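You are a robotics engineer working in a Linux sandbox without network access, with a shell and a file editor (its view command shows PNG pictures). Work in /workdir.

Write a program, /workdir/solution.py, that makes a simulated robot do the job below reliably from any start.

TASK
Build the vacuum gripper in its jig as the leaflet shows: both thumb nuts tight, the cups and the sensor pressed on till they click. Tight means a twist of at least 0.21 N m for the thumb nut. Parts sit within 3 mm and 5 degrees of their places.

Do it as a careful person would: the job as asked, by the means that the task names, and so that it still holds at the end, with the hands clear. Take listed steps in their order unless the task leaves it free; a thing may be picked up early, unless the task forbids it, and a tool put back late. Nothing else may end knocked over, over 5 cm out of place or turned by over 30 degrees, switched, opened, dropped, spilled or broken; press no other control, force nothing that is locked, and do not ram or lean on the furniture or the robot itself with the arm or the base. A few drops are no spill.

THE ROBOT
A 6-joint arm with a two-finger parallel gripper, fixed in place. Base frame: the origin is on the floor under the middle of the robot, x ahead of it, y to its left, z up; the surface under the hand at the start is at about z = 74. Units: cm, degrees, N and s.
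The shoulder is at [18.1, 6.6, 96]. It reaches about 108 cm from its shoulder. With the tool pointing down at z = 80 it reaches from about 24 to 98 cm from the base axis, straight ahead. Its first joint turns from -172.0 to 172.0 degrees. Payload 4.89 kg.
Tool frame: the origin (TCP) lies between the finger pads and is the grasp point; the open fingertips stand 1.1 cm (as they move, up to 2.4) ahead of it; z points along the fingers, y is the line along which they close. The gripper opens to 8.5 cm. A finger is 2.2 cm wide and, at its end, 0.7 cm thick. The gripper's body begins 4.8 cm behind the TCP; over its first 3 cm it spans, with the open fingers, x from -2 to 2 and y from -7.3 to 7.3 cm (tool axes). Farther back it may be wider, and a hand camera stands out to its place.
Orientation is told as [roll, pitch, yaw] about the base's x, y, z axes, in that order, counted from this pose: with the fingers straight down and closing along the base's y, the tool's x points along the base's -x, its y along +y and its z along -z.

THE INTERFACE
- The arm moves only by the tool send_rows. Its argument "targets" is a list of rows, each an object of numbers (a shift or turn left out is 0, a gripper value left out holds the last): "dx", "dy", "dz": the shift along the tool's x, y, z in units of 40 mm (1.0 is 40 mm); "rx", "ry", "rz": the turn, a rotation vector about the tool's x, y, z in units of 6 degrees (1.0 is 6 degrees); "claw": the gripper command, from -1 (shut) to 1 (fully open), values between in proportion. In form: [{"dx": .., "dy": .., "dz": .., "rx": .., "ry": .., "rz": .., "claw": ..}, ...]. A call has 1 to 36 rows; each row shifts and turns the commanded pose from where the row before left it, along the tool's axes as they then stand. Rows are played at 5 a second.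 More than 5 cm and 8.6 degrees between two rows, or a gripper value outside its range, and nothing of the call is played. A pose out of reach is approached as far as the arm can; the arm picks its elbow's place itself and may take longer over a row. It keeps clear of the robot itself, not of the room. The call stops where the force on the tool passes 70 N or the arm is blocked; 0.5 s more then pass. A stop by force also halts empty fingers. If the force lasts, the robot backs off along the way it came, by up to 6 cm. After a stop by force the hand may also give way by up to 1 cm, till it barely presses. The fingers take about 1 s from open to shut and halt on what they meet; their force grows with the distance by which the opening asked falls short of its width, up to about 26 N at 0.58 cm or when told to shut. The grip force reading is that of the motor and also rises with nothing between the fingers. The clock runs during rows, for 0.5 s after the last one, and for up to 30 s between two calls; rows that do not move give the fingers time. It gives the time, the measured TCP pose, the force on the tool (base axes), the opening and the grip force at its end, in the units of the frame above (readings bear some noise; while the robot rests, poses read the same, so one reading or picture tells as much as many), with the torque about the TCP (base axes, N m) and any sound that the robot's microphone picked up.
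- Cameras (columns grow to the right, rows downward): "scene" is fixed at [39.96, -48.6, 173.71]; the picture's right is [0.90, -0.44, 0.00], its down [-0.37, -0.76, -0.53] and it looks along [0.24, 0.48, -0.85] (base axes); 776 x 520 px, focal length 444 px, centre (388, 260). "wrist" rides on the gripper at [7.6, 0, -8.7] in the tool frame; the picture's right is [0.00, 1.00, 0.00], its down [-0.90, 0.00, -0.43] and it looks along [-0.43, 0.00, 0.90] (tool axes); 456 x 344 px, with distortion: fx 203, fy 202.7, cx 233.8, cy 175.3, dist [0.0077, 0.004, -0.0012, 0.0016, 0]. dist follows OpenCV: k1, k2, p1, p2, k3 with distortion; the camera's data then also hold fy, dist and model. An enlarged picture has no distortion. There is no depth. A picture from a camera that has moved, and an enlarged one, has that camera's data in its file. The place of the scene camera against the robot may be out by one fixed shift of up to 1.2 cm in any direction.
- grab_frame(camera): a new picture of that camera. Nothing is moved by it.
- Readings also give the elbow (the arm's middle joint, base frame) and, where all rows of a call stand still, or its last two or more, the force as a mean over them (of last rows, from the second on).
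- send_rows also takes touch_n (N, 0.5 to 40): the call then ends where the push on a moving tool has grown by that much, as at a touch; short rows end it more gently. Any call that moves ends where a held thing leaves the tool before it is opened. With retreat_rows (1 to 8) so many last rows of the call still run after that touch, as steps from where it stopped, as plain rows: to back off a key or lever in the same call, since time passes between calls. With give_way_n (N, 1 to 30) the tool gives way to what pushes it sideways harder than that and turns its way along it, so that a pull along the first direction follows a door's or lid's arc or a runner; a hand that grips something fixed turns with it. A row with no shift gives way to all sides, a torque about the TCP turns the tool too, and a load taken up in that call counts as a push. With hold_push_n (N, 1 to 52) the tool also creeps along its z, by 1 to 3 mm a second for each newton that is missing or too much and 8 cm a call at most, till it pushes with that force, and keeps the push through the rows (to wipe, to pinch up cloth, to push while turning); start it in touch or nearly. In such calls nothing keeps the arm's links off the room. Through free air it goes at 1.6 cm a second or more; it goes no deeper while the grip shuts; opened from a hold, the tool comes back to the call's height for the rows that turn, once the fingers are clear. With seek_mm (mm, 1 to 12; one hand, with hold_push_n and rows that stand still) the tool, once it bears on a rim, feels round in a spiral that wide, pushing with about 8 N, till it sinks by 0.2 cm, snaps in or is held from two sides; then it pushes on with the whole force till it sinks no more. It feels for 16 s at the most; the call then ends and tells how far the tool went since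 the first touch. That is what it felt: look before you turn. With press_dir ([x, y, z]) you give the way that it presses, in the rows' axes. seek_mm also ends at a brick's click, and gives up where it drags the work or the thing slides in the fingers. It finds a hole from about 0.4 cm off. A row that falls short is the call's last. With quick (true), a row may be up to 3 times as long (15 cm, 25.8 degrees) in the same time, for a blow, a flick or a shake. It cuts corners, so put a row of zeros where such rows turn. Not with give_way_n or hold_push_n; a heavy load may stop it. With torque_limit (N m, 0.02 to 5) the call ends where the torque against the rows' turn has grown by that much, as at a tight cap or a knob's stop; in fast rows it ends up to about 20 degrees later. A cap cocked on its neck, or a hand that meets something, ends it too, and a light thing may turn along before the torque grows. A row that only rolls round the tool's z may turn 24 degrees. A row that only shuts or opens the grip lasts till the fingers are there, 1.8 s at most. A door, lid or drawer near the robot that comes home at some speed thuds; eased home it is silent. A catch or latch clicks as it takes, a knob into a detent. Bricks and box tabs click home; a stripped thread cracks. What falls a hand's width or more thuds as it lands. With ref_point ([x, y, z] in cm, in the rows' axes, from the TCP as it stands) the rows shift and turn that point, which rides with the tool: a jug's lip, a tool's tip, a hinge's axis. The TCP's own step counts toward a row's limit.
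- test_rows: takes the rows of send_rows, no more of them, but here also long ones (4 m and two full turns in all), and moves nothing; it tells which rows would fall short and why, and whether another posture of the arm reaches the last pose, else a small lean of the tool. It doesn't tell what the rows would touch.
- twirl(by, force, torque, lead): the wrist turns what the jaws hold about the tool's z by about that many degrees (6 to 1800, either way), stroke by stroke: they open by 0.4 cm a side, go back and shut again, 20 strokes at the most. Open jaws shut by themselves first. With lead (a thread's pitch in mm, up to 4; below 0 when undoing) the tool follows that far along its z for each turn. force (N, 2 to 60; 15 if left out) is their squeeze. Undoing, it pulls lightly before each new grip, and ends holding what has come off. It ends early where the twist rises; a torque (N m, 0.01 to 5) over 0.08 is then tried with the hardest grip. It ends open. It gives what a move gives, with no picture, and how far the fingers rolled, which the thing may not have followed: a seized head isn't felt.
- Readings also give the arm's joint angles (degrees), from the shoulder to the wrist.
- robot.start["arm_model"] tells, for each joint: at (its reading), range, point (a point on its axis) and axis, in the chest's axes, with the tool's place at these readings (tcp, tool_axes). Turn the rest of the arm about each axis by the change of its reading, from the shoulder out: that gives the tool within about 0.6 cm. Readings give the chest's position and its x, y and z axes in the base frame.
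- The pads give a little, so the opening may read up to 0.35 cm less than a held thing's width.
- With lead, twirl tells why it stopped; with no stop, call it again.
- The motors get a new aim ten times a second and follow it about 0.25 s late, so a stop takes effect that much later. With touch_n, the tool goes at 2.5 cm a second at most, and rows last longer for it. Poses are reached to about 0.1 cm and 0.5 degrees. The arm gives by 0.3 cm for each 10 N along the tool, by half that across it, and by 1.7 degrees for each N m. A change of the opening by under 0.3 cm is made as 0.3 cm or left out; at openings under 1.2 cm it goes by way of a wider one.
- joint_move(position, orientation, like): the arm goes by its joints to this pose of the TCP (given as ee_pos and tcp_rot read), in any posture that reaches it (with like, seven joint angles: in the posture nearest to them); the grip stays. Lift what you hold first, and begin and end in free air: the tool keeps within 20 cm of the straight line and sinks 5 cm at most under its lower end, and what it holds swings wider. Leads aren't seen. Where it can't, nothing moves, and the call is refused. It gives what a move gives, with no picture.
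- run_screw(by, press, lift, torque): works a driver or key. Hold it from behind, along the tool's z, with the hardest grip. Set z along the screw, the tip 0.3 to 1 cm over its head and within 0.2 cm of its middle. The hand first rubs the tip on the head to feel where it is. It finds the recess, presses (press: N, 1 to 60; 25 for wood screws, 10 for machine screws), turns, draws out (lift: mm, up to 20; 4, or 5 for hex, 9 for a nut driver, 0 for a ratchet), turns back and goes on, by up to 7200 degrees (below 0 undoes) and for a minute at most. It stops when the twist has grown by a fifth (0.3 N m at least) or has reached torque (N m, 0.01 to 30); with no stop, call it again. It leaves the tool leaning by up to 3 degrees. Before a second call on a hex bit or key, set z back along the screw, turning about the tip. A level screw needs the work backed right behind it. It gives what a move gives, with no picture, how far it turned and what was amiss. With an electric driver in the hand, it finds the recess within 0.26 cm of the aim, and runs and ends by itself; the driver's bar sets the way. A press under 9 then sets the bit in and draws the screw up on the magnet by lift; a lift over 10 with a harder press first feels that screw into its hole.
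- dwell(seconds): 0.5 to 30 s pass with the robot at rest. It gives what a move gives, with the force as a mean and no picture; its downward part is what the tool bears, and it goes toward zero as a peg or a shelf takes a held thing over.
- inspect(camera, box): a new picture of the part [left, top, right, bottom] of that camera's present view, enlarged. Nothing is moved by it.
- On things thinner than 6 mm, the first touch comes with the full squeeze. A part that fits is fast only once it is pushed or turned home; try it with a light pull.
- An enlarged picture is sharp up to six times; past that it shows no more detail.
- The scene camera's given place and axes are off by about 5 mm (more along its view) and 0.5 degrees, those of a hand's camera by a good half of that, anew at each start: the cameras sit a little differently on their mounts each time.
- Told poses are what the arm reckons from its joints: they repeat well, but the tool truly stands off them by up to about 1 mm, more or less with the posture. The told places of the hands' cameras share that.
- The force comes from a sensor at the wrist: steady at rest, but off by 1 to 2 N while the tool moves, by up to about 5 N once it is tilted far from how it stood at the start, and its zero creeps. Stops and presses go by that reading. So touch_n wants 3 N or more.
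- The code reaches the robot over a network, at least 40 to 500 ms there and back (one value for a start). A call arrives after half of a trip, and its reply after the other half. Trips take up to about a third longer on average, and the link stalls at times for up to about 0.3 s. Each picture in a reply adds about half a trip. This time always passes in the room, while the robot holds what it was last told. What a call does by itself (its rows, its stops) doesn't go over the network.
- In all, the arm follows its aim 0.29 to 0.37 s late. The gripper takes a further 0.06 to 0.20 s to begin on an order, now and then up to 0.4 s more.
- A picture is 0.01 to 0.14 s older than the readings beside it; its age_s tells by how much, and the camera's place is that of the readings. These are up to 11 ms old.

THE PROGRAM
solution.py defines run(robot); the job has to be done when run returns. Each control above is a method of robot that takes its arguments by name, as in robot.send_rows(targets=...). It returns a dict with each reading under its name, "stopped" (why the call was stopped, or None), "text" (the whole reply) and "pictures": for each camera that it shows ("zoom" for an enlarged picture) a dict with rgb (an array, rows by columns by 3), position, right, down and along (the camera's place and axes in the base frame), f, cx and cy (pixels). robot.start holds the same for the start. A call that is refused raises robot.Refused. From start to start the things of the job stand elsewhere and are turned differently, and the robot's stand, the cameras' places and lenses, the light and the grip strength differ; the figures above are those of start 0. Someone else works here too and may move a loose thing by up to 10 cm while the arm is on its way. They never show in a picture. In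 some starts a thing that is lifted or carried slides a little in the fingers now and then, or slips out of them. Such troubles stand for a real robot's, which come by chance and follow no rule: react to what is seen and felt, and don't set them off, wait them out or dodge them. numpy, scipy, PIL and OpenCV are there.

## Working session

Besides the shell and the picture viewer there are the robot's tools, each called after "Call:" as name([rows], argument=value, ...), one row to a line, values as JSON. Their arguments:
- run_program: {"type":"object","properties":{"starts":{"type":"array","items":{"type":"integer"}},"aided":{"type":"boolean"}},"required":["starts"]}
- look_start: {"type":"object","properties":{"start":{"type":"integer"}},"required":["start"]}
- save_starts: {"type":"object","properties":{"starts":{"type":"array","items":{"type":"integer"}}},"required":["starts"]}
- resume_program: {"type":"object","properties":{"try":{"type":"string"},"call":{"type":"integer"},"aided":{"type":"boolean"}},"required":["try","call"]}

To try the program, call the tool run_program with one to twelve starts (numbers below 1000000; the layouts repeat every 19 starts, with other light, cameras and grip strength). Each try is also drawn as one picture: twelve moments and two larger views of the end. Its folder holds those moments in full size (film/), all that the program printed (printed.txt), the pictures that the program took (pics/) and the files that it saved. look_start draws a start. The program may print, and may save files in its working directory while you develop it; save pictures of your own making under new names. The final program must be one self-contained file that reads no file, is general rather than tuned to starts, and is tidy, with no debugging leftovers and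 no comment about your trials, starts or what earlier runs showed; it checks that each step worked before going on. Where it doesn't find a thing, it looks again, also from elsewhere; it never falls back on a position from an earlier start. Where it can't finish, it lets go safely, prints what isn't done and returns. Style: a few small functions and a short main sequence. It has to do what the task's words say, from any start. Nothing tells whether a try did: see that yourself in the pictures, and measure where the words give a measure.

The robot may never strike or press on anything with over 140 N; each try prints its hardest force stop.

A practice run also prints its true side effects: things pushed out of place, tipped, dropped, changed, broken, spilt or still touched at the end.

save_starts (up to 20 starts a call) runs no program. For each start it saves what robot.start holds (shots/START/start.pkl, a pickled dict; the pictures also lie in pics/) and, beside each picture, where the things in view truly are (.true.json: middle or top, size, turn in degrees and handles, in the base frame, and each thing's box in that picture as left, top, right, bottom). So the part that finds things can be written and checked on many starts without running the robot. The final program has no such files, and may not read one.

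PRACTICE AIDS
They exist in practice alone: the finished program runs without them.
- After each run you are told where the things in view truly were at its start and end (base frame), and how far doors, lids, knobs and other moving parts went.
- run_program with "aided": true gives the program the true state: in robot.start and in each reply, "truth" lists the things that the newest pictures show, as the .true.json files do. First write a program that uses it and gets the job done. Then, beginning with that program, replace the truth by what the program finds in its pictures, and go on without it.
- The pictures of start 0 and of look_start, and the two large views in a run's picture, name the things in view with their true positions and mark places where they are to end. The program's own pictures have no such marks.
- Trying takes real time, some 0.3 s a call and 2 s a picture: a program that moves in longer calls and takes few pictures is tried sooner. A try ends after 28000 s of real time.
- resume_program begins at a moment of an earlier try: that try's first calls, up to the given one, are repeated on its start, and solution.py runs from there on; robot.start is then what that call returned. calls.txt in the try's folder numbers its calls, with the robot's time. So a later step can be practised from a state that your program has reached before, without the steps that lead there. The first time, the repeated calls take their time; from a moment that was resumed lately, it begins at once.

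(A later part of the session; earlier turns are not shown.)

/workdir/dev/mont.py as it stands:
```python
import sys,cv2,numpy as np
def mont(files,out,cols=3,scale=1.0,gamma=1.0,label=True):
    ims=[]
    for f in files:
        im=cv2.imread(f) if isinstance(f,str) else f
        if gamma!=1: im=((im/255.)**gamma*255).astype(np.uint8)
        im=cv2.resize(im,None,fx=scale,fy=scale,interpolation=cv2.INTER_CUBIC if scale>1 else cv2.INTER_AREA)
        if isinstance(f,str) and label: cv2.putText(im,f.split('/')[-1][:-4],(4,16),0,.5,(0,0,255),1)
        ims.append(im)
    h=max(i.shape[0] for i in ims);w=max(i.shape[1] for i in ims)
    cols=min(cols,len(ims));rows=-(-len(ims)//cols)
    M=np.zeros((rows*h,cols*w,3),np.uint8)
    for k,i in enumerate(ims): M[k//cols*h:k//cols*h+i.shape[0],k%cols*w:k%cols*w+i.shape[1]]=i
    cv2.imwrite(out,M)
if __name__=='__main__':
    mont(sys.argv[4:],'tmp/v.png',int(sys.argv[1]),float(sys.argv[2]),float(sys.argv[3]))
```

```bash
cd /workdir; sed -n '279,406p' runs/012_start30/log.txt | grep -v plan_grasp | sed -n '38,130p' | cut -c1-170; python3 dev/mont.py 3 0.6 1 runs/012_start30/d057*.jpg runs/012_start30/d058*.jpg runs/012_start30/d073*.jpg runs/012_start30/d074*.jpg runs/012_start30/d079*.jpg runs/012_start30/d081*.jpg
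```

```text
  fit sight_stack stack 0.00 d [0. 0. 0.] [ 0. -0. -0.] (87.05 7.04 74.08|-0.0 -0.0 89.7) d057
  . 175 (87.03 7.05 87.31|-0.1 -0.9 90.2) F[-0.1  0.2 -2.6] w3.59 t288.5 
 > lower  beam@0 t288 r342
  < height 4.08
  . 176 (87.05 7.09 84.77|0.0 -0.9 90.2) F[ 0.1  0.  -3.3] w3.59 t291.6 ['stopped in row 12: TOUCH']
  < height 1.54
  . 177 (87.06 7.05 83.36|-0.0 -2.2 90.3) F[-1.3 -0.3  1.1] w3.59 t295.1 ['the tool went since the first touch: [-0.01, -0.04, -1.17]', 'stopped in row 4: it sank and bea
  < height 0.13
 . 178 (87.05 7.05 83.36|-0.0 -2.2 90.3) F[-0.2  0.3  0. ] w4.81 t296.5 
 . 179 (87.06 7.07 87.28|-0.0 -2.2 90.3) F[ 0.1  0.7 -0.6] w4.81 t297.9 
 > is_home  beam@0 t298 r359
  . 180 (87.11 6.60 89.11|-0.1 -0.1 90.1) F[-0.3  1.1 -0.8] w4.81 t299.0 
  fit sight_stack stack 0.86 d [0.01 0.02 0.  ] [ 0.  -0.  -0.2] (87.06 7.06 74.08|-0.0 -0.0 89.5) d058
  fit look_at_seat beam 0.88 d [ 0.   -0.01  0.02] [-0.  0. -0.] (87.06 7.05 80.40|0.0 0.0 89.5) d059
  < shows_paint 0.99
 < is_home True
> do  stem@-12 t299 r362
 > examine  keeper(97.77 -13.44 75.84|-33.0 -0.0 89.8) m1.56 t299 r362
  . 182 (93.93 -12.93 97.90|-1.2 -8.0 -0.1) F[-0.7  0.4 -0.9] w4.81 t303.6 
  update d060 + keeper(98.02 -14.35 75.08|-0.0 -0.0 89.2) m1.38 - 
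 < examine keeper(98.02 -14.35 75.08|-0.0 -0.0 89.2) m1.38 
 > survey  7 34 t304 r366
  . 184 (77.38 -25.02 99.07|0.1 0.1 -0.0) F[0.2 0.7 0.1] w8.48 t306.6 
  . 186 (77.53 0.97 99.11|-0.1 0.1 0.0) F[-0.1  0.6  0. ] w8.48 t309.4 
  . 188 (77.40 28.07 99.05|-0.1 0.2 0.0) F[0.1 0.7 0.2] w8.48 t312.1 
  . 190 (74.62 52.82 99.20|4.9 -6.1 -0.5) F[-0.7  1.  -0.1] w8.48 t314.9 
  . 192 (93.31 47.61 95.87|20.1 -30.9 -5.3) F[-2.7  0.2  1.2] w8.48 t317.2 
  . 194 (97.94 25.52 98.64|5.9 -19.3 -1.1) F[-1.6  0.2 -0.3] w8.48 t319.8 
  . 196 (99.41 0.95 98.97|0.3 -16.1 0.1) F[-1.1 -0.2  0. ] w8.48 t322.5 
  . 198 (97.95 -22.83 98.69|-5.6 -19.3 0.7) F[0.  0.1 0.3] w8.48 t325.9 
  update d061 + cup(68.69 -22.09 74.08|-0.0 -0.0 0.0) m1.99 cup(78.53 -28.83 74.08|0.0 -0.0 -0.0) m1.91 stem(72.82 -3.82 74.05|-0.0 -0.0 -0.0) m1.62 - cup(68.15 -22.54 74
  update d062 + stem(70.89 -14.04 74.05|-0.0 0.0 -0.0) m1.93 sensor(78.56 -18.11 74.08|-0.0 0.0 0.0) m1.82 stem(72.48 -3.90 74.05|-0.0 0.0 -0.0) m1.76 - 
  update d063 +  - 
  update d064 +  - 
  update d065 +  - 
  update d066 +  - 
  update d067 +  - 
  update d068 +  - 
 > examine  stem(70.89 -14.04 74.05|-0.0 0.0 -0.0) m1.93 0.00 t326 r388
  . 200 (72.89 -14.02 88.40|-0.2 0.0 0.1) F[ 0.6  0.7 -0.1] w8.48 t331.5 
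  update d069 + stem(71.06 -14.12 74.05|-0.0 0.0 -0.0) m2.04 - 
 < examine stem(71.06 -14.12 74.05|-0.0 0.0 -0.0) m2.04 
 > take  stem(71.06 -14.12 74.05|-0.0 0.0 -0.0) m2.04  t332 r392
  . 202 (71.06 -14.14 81.15|0.1 0.1 0.2) F[-0.5 -0.2  0.2] w2.52 t334.9 
  fit measure stem 0.90 d [ 0.03 -0.02  0.  ] [-0. -0.  0.] (71.09 -14.14 74.05|-0.0 -0.0 0.0) d070
  . 204 (71.05 -14.13 81.24|0.1 0.1 0.2) F[-0.5  0.2  0. ] w2.52 t336.4 
  . 205 (71.07 -14.15 77.94|0.1 0.1 -0.3) F[0.  0.3 0.3] w2.52 t338.6 
  . 206 (71.06 -14.14 77.96|-0.1 -0.4 -0.3) F[-0.1  0.5  0.6] w1.20 t340.0 
  fit sight_load stem 0.94 d [ 0.   -0.02 -0.  ] [-0.1 -0.   0. ] (71.09 -14.16 74.06|0.0 -0.0 0.0) d071
  . 208 (71.16 -14.18 79.96|-0.1 -0.4 -0.3) F[ 0.3  0.1 -0.5] w1.20 t341.8 
 < take True
 > line_up  stem@-12 t342 r401
  . 209 (75.91 -4.84 83.98|0.1 -0.6 89.5) F[-0.1  0.3 -0.2] w1.20 t345.7 
  . 210 (87.01 -4.93 87.49|-0.1 -0.3 89.5) F[0.2 0.1 0.3] w1.20 t347.9 
  fit sight_load stem 0.90 d [ 0.    0.   -0.01] [-0.1 -0.1  0. ] (87.02 -4.90 83.59|0.1 -0.1 89.5) d072
  fit sight_stack stack 0.11 d [ 0.02  0.   -0.  ] [-0.   0.   0.1] (87.08 7.06 74.08|-0.0 -0.0 89.6) d073
  . 212 (86.93 -4.95 85.87|-0.1 -0.3 89.5) F[ 0.3  0.2 -0.2] w1.20 t349.6 
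  . 213 (86.91 -4.94 85.74|-0.5 -0.2 90.0) F[0.3 0.2 0.3] w1.20 t350.8 
  . 214 (87.06 -5.01 85.89|-0.1 -0.3 89.5) F[-0.1  0.7 -0.3] w1.20 t351.8 
  . 215 (86.95 -4.97 85.87|-0.0 -0.3 89.5) F[ 0.3  0.9 -0.5] w1.20 t352.8 
 > lower  stem@-12 t353 r413
  < height 1.29
  . 216 (86.96 -4.93 85.24|-0.0 -0.3 89.5) F[ 0.7  0.7 -0.9] w1.20 t354.5 ['stopped in row 5: TOUCH']
  < height 0.66
  . 217 (86.75 -5.12 84.50|-0.3 -0.1 88.9) F[3.1 1.7 6.5] w1.15 t372.4 ['the tool went since the first touch: [-0.25, -0.17, -0.05]']
  . 218 (86.73 -5.11 84.51|-0.5 -0.1 89.3) F[2.4 0.5 3.7] w1.15 t373.4 
  < height -0.07
 . 219 (86.66 -5.12 84.49|-0.5 -0.2 89.4) F[2.9 1.8 0.9] w1.15 t374.4 
 . 220 (86.67 -5.13 84.50|0.0 -0.4 89.4) F[0.4 0.5 0.1] w2.35 t375.6 
 . 221 (86.59 -5.09 88.39|0.0 -0.4 89.4) F[-0.3  0.6 -0.5] w2.35 t377.0 
 > is_home  stem@-12 t377 r473
  . 222 (87.00 -6.57 92.15|-0.2 0.3 90.0) F[ 0.9  0.3 -0.3] w2.35 t378.3 
  fit sight_stack stack 0.75 d [ 0.12 -0.13  0.  ] [ 0.   0.  -1.8] (87.20 6.93 74.08|-0.0 -0.0 87.8) d074
  fit look_at_seat stem 0.85 d [-0.05 -0.01 -0.08] [ 0.  -0.1 -0. ] (86.70 -5.07 80.60|-0.1 -0.0 87.8) d075
  < shows_paint 0.98
 < is_home True
```

View /workdir/tmp/v.png

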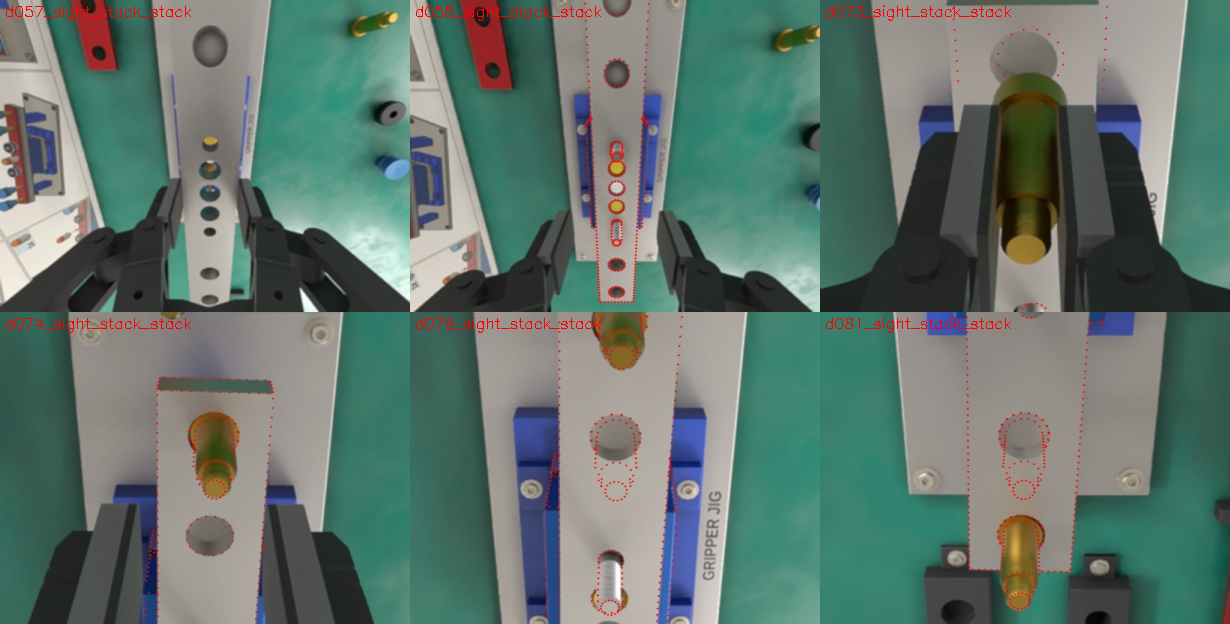

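```bash
cd /workdir; for r in 012_start36 012_start19 012_start26; do echo $r; grep -E "^corr" runs/$r/log.txt | cut -c1-90; awk '/^> do/{k=$3} /fit sight_stack/{l=$0; sub(/.*\(/,"(",l); sub(/ d[0-9]+$/,"",l); printf "%s %s %s\n", k,$4,l}' runs/$r/log.txt | awk '{printf "%s %s %s,%s,%s | ", $1,$2,substr($3,2),$4,$NF} END{print ""}' | sed 's/)//g' | fold -w 220; done; grep -c "since the first touch" runs/01[12]*/log.txt
```

```text
012_start36
corr (0.15 0.01 -0.60|-0.1 -0.1 0.4) jig (77.05 7.13 74.07|-0.0 0.0 89.8) leaflet (96.16 -
flange@0 0.79 77.02,7.14,89.8 | gasket@0 0.53 77.00,7.15,89.9 | gasket@0 0.78 77.02,7.11,90.0 | manifold@0 0.91 77.04,7.16,90.0 | manifold@0 0.73 77.03,7.17,89.7 | ejector@-1.7 0.72 77.03,7.14,89.6 | ejector@-1.7 0.68 77
.05,7.17,89.7 | filter@0 0.77 77.05,7.21,89.9 | filter@0 0.73 77.03,7.14,89.8 | filter@0 0.70 77.03,7.16,90.0 | filter@0 0.70 77.03,7.15,89.8 | ejector@1.7 0.64 77.05,7.13,89.9 | ejector@1.7 0.76 77.02,7.16,90.3 | beam@0
 0.00 77.02,7.16,90.3 | beam@0 0.84 77.08,7.15,90.3 | stem@-12 0.78 77.12,7.13,90.4 | stem@-12 0.82 77.15,7.15,90.3 | stem@-8.2 0.77 77.17,7.15,90.2 | stem@-8.2 0.76 77.16,7.19,90.2 | stem@8.2 0.54 77.07,7.17,90.5 | stem
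@8.2 0.78 77.05,7.14,90.4 | stem@12 0.89 77.03,7.15,90.4 | stem@12 0.78 77.01,7.15,90.3 | keeper@0 0.49 76.97,7.16,90.4 | keeper@0 0.86 77.07,7.09,90.5 | nut@-3.4 0.57 77.07,7.09,90.5 | nut@-3.4 0.62 77.07,7.08,90.6 | nu
t@3.4 0.65 77.04,7.07,90.8 | nut@3.4 0.72 77.06,7.10,89.8 | cup@-12 0.66 77.12,7.08,89.7 | cup@-12 0.75 77.14,7.09,89.7 | cup@-8.2 0.60 77.11,7.11,89.8 | cup@-8.2 0.63 77.09,7.09,90.0 | cup@8.2 0.71 77.06,7.11,90.2 | cup
@8.2 0.54 77.03,7.09,89.9 | cup@12 0.73 77.03,7.11,90.0 | cup@12 0.62 77.06,7.13,90.0 | sensor@0 0.53 77.07,7.10,90.0 | sensor@0 0.65 77.09,7.02,89.8 | 
012_start19
corr (0.09 -0.03 -0.01|0.1 0.0 0.1) jig (71.94 2.03 73.94|-0.0 -0.0 90.1) leaflet (91.71 2
flange@0 0.87 71.97,2.06,90.2 | gasket@0 0.48 71.98,2.04,90.3 | gasket@0 0.67 71.94,1.96,90.4 | manifold@0 0.69 71.92,2.01,90.4 | manifold@0 0.75 71.88,2.07,90.4 | ejector@-1.7 0.89 71.92,2.03,90.6 | ejector@-1.7 0.78 71
.87,2.05,90.7 | filter@0 0.75 71.87,2.03,90.7 | filter@0 0.75 71.87,2.00,90.5 | ejector@1.7 0.79 71.93,2.04,90.5 | ejector@1.7 0.73 71.91,1.99,89.9 | beam@0 0.00 71.91,1.99,89.9 | beam@0 0.85 71.88,2.00,89.7 | stem@-12 0
.75 71.88,1.98,89.6 | stem@-12 0.89 71.87,2.03,89.5 | stem@-8.2 0.61 71.89,2.01,89.4 | stem@-8.2 0.78 71.88,1.96,89.5 | stem@8.2 0.46 71.84,1.98,89.5 | stem@8.2 0.77 71.91,2.01,89.8 | stem@12 0.97 71.91,1.95,89.8 | stem@
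12 0.71 71.85,1.99,89.5 | keeper@0 0.55 71.90,2.03,89.7 | keeper@0 0.56 71.87,2.00,89.8 | 
012_start26
corr (0.21 -0.11 0.10|0.0 -0.3 0.4) jig (71.98 -2.93 73.98|-0.0 0.0 89.6) leaflet (91.32 -
flange@0 0.88 72.01,-2.90,89.3 | gasket@0 0.54 71.99,-2.89,89.3 | gasket@0 0.82 72.01,-2.91,89.2 | manifold@0 0.91 72.02,-2.89,89.2 | manifold@0 0.79 72.03,-2.83,89.1 | ejector@-1.7 0.83 72.04,-2.83,89.1 | ejector@-1.7 0
.81 72.07,-2.85,89.2 | filter@0 0.80 72.05,-2.85,89.3 | filter@0 0.70 72.04,-2.88,89.0 | ejector@1.7 0.74 72.03,-2.87,89.1 | ejector@1.7 0.66 72.05,-2.84,89.6 | beam@0 0.00 72.05,-2.84,89.6 | beam@0 0.86 71.95,-2.83,89.5
 | stem@-12 0.96 72.00,-2.87,89.7 | stem@-12 0.85 72.03,-2.88,89.6 | stem@-8.2 0.68 72.02,-2.89,89.4 | stem@-8.2 0.79 72.01,-2.91,89.5 | stem@8.2 0.66 71.92,-2.90,89.8 | stem@8.2 0.81 71.93,-2.90,89.8 | stem@12 0.92 71.9
2,-2.91,89.8 | stem@12 0.82 71.92,-2.88,89.8 | keeper@0 0.68 71.95,-2.91,89.5 | keeper@0 0.66 71.93,-2.90,89.4 | 
runs/011_start1/log.txt:5
runs/011_start10/log.txt:5
runs/011_start2/log.txt:4
runs/011_start3/log.txt:3
runs/012_start19/log.txt:1
runs/012_start26/log.txt:1
runs/012_start30/log.txt:4
runs/012_start36/log.txt:0
```

```bash
cd /workdir; for r in runs/01[12]_*; do awk -v r=$r '/> (lower|press_home)/{k=$3} /< height/{h=$3} /since the first touch/{l=$0; sub(/.*first touch: /,"",l); printf "%s %s h%s %s\n", substr(r,6), k, h, substr(l,1,110)}' $r/log.txt; done | cut -c1-160
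```

```text
011_start1 (72.01 h4.18 [-0.1, 0.14, -4.17]', 'stopped in row 4: it sank and bears again, or is held from two sides']
011_start1 (71.98 h1.64 [-0.12, 0.15, -1.55]', 'stopped in row 4: it sank and bears again, or is held from two sides']
011_start1 (71.88 h0.73 [0.0, 0.0, -0.72]', 'stopped in row 4: it sank and bears again, or is held from two sides']
011_start1 (71.91 h3.55 [-0.23, -0.05, 0.03]']
011_start1 (71.96 h1.87 [0.05, 0.2, -1.11]', 'stopped in row 4: it sank and bears again, or is held from two sides']
011_start10 (77.20 h1.88 [-0.06, 0.0, -1.86]', 'stopped in row 4: it sank and bears again, or is held from two sides']
011_start10 (77.08 h1.61 [0.02, 0.12, -1.55]', 'stopped in row 4: it sank and bears again, or is held from two sides']
011_start10 (77.09 h0.40 [0.19, -0.01, -0.39]', 'stopped in row 4: it sank and bears again, or is held from two sides']
011_start10 (77.14 h1.86 [-0.11, 0.36, -1.12]', 'stopped in row 4: it sank and bears again, or is held from two sides']
011_start10 (77.08 h1.72 [0.01, 0.22, -0.28]', 'stopped in row 4: it sank and bears again, or is held from two sides']
011_start2 (67.01 h4.13 [-0.04, 0.02, -4.12]', 'stopped in row 4: it sank and bears again, or is held from two sides']
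011_start2 (67.12 h1.86 [-0.36, 0.07, 0.03]', 'stopped in row 4: it sank and bears again, or is held from two sides']
011_start2 (66.92 h1.81 [0.22, -0.13, 0.0]', 'stopped in row 4: it sank and bears again, or is held from two sides']
011_start2 (66.98 h0.20 [0.01, -0.13, -0.04]', 'stopped in row 4: it sank and bears again, or is held from two sides']
011_start3 (72.12 h4.50 [-0.16, 0.01, -4.12]', 'stopped in row 4: it sank and bears again, or is held from two sides']
011_start3 (72.09 h1.76 [0.03, 0.01, -1.8]', 'stopped in row 4: it sank and bears again, or is held from two sides']
011_start3 (72.18 h1.57 [-0.14, 0.0, -1.38]', 'stopped in row 4: it sank and bears again, or is held from two sides']
012_start19 manifold@0 h4.04 [-0.1, 0.15, -4.16]', 'stopped in row 4: it sank and bears again, or is held from two sides']
012_start26 beam@0 h1.50 [-0.11, -0.04, -1.55]', 'stopped in row 4: it sank and bears again, or is held from two sides']
012_start30 manifold@0 h4.05 [-0.09, 0.1, -4.17]', 'stopped in row 4: it sank and bears again, or is held from two sides']
012_start30 ejector@1.7 h1.84 [0.04, 0.02, -1.82]', 'stopped in row 4: it sank and bears again, or is held from two sides']
012_start30 beam@0 h1.54 [-0.01, -0.04, -1.17]', 'stopped in row 4: it sank and bears again, or is held from two sides']
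012_start30 stem@-12 h0.66 [-0.25, -0.17, -0.05]']
```

```bash
cd /workdir; for k in cup sensor nut; do echo -n "$k seen: "; grep -h "fit look_at_seat $k" runs/012_*/log.txt | sed 's/.*seat [a-z]* //; s/\].*//' | tr '\n' ';'; echo; done; awk '/> (press_home|screw_down)/{f=1} /> is_home/{f=0} f' runs/012_start36/log.txt | cut -c1-330 | head -42
```

```text
cup seen: 0.81 d [ 0.05 -0.02 -0.05;0.91 d [ 0.03 -0.01  0.08;0.86 d [ 0.03 -0.01  0.04;0.91 d [ 0.01 -0.02  0.06;
sensor seen: 0.84 d [-0.04 -0.    0.17;
nut seen: 0.87 d [-0.01 -0.01 -0.06;0.84 d [ 0.01 -0.01 -0.06;
 > screw_down  t487 r554
  . 330 (77.09 3.60 85.58|0.2 -0.1 90.2) F[1.  0.1 1. ] w3.89 t488.1 
  . 331 (77.13 3.70 85.56|0.2 -0.1 90.2) F[1.1 0.6 1.2] w3.89 t489.1 
  . 332 (77.01 3.78 85.58|0.1 -0.1 90.2) F[1.3 1.1 0.8] w3.89 t489.9 
  . 333 (77.13 3.71 85.57|-0.5 0.2 90.2) F[1.  0.6 0.8] w3.89 t490.8 
  . 334 (76.99 3.64 85.30|0.2 -0.1 -159.4) F[0.2 0.8 0.9] w4.00 t558.9 ['fingers rolled: 1150.0', 'strokes: 7']
  . 335 (77.00 3.63 85.05|-0.6 0.4 -158.7) F[-0.2  0.1  1.4] w3.89 t622.4 ['fingers rolled: 900.0', 'strokes: 6']
  . 336 (77.08 3.62 85.04|0.2 0.8 -84.4) F[ 0.  -0.4  0.5] w3.89 t649.4 ['fingers rolled: 142.0', 'strokes: 3', 'stopped: the twist at the wrist rose to the torque asked for']
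 . 337 (77.06 3.63 89.06|0.2 0.8 -84.4) F[0.  0.4 0.2] w3.89 t650.7 
 > screw_down  t674 r914
  . 356 (76.98 10.43 85.53|0.5 -0.3 90.7) F[0.5 0.3 0.7] w3.79 t675.5 
  . 357 (76.98 10.42 85.63|-0.1 -0.0 90.7) F[0.6 0.4 0.5] w3.79 t676.4 
  . 358 (76.94 10.54 85.66|-0.1 -0.0 90.7) F[0.6 0.3 0.8] w3.79 t677.3 
  . 359 (77.05 10.52 85.39|0.8 -0.6 -148.7) F[0.  0.5 0.7] w3.89 t743.9 ['fingers rolled: 1140.0', 'strokes: 7']
  . 360 (77.07 10.45 85.22|0.1 -0.4 -148.5) F[0.3 0.1 1. ] w3.89 t808.0 ['fingers rolled: 900.0', 'strokes: 6']
  . 361 (77.08 10.45 85.25|-0.3 -0.1 -78.9) F[0.1 0.6 0.1] w3.89 t835.0 ['fingers rolled: 142.0', 'strokes: 3', 'stopped: the twist at the wrist rose to the torque asked for']
 . 362 (77.02 10.46 89.21|-0.3 -0.1 -78.9) F[0.7 0.3 0. ] w3.89 t836.2 
 > press_home  cup@-12 t855 r1187
  < height 1.07
  . 377 (77.12 -4.98 87.85|-0.1 0.4 90.0) F[0.  0.6 1.2] w2.59 t856.4 
  < height 0.26
  . 378 (77.16 -4.96 87.54|-0.2 0.4 90.0) F[-5.2  1.6 26.9] w2.59 t858.7 ['heard: snap']
 . 379 (77.13 -4.97 87.56|-0.3 0.3 90.0) F[1.8 1.2 4.7] w2.59 t859.8 
 . 380 (77.12 -4.97 87.56|-0.3 0.3 90.0) F[0.7 0.4 0.6] w3.76 t861.5 
 . 381 (77.13 -4.94 91.37|0.0 0.5 90.0) F[0.1 0.2 0.1] w3.76 t862.8 
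 > press_home  cup@-8.2 t913 r1255
  < height 1.13
  . 419 (77.11 -1.09 87.82|0.2 0.0 90.2) F[0.2 1.1 1.2] w2.64 t914.1 
  < height 0.19
  . 420 (77.18 -1.14 87.59|0.1 0.0 90.2) F[-5.4  1.6 27. ] w2.64 t916.4 ['heard: snap']
 . 421 (77.16 -1.10 87.60|0.1 0.2 90.2) F[ 0.  -0.1  5.1] w2.64 t917.5 
 . 422 (77.16 -1.11 87.61|0.1 0.2 90.2) F[0.7 0.7 1.3] w3.89 t919.2 
 . 423 (77.11 -1.10 91.38|0.1 0.2 90.2) F[0.7 0.5 0.5] w3.89 t920.5 
 > press_home  cup@8.2 t968 r1322
  < height 1.16
  . 458 (77.00 15.25 87.82|-0.1 -0.1 90.4) F[1.4 0.  1.2] w2.59 t969.2 
  < height 0.18
  . 459 (77.10 15.26 87.57|-0.3 -0.1 90.4) F[-4.1 -0.1 26.6] w2.59 t971.5 ['heard: snap']
 . 460 (77.08 15.25 87.58|-0.1 -0.1 90.4) F[-0.3  0.4  5. ] w2.59 t972.6 
 . 461 (77.07 15.25 87.58|-0.1 -0.1 90.4) F[0.4 0.4 1.1] w3.76 t974.3 
 . 462 (77.06 15.25 91.40|-0.2 -0.1 90.4) F[ 0.4 -0.3 -0.4] w3.76 t975.6 
 > press_home  cup@12 t996 r1357
```

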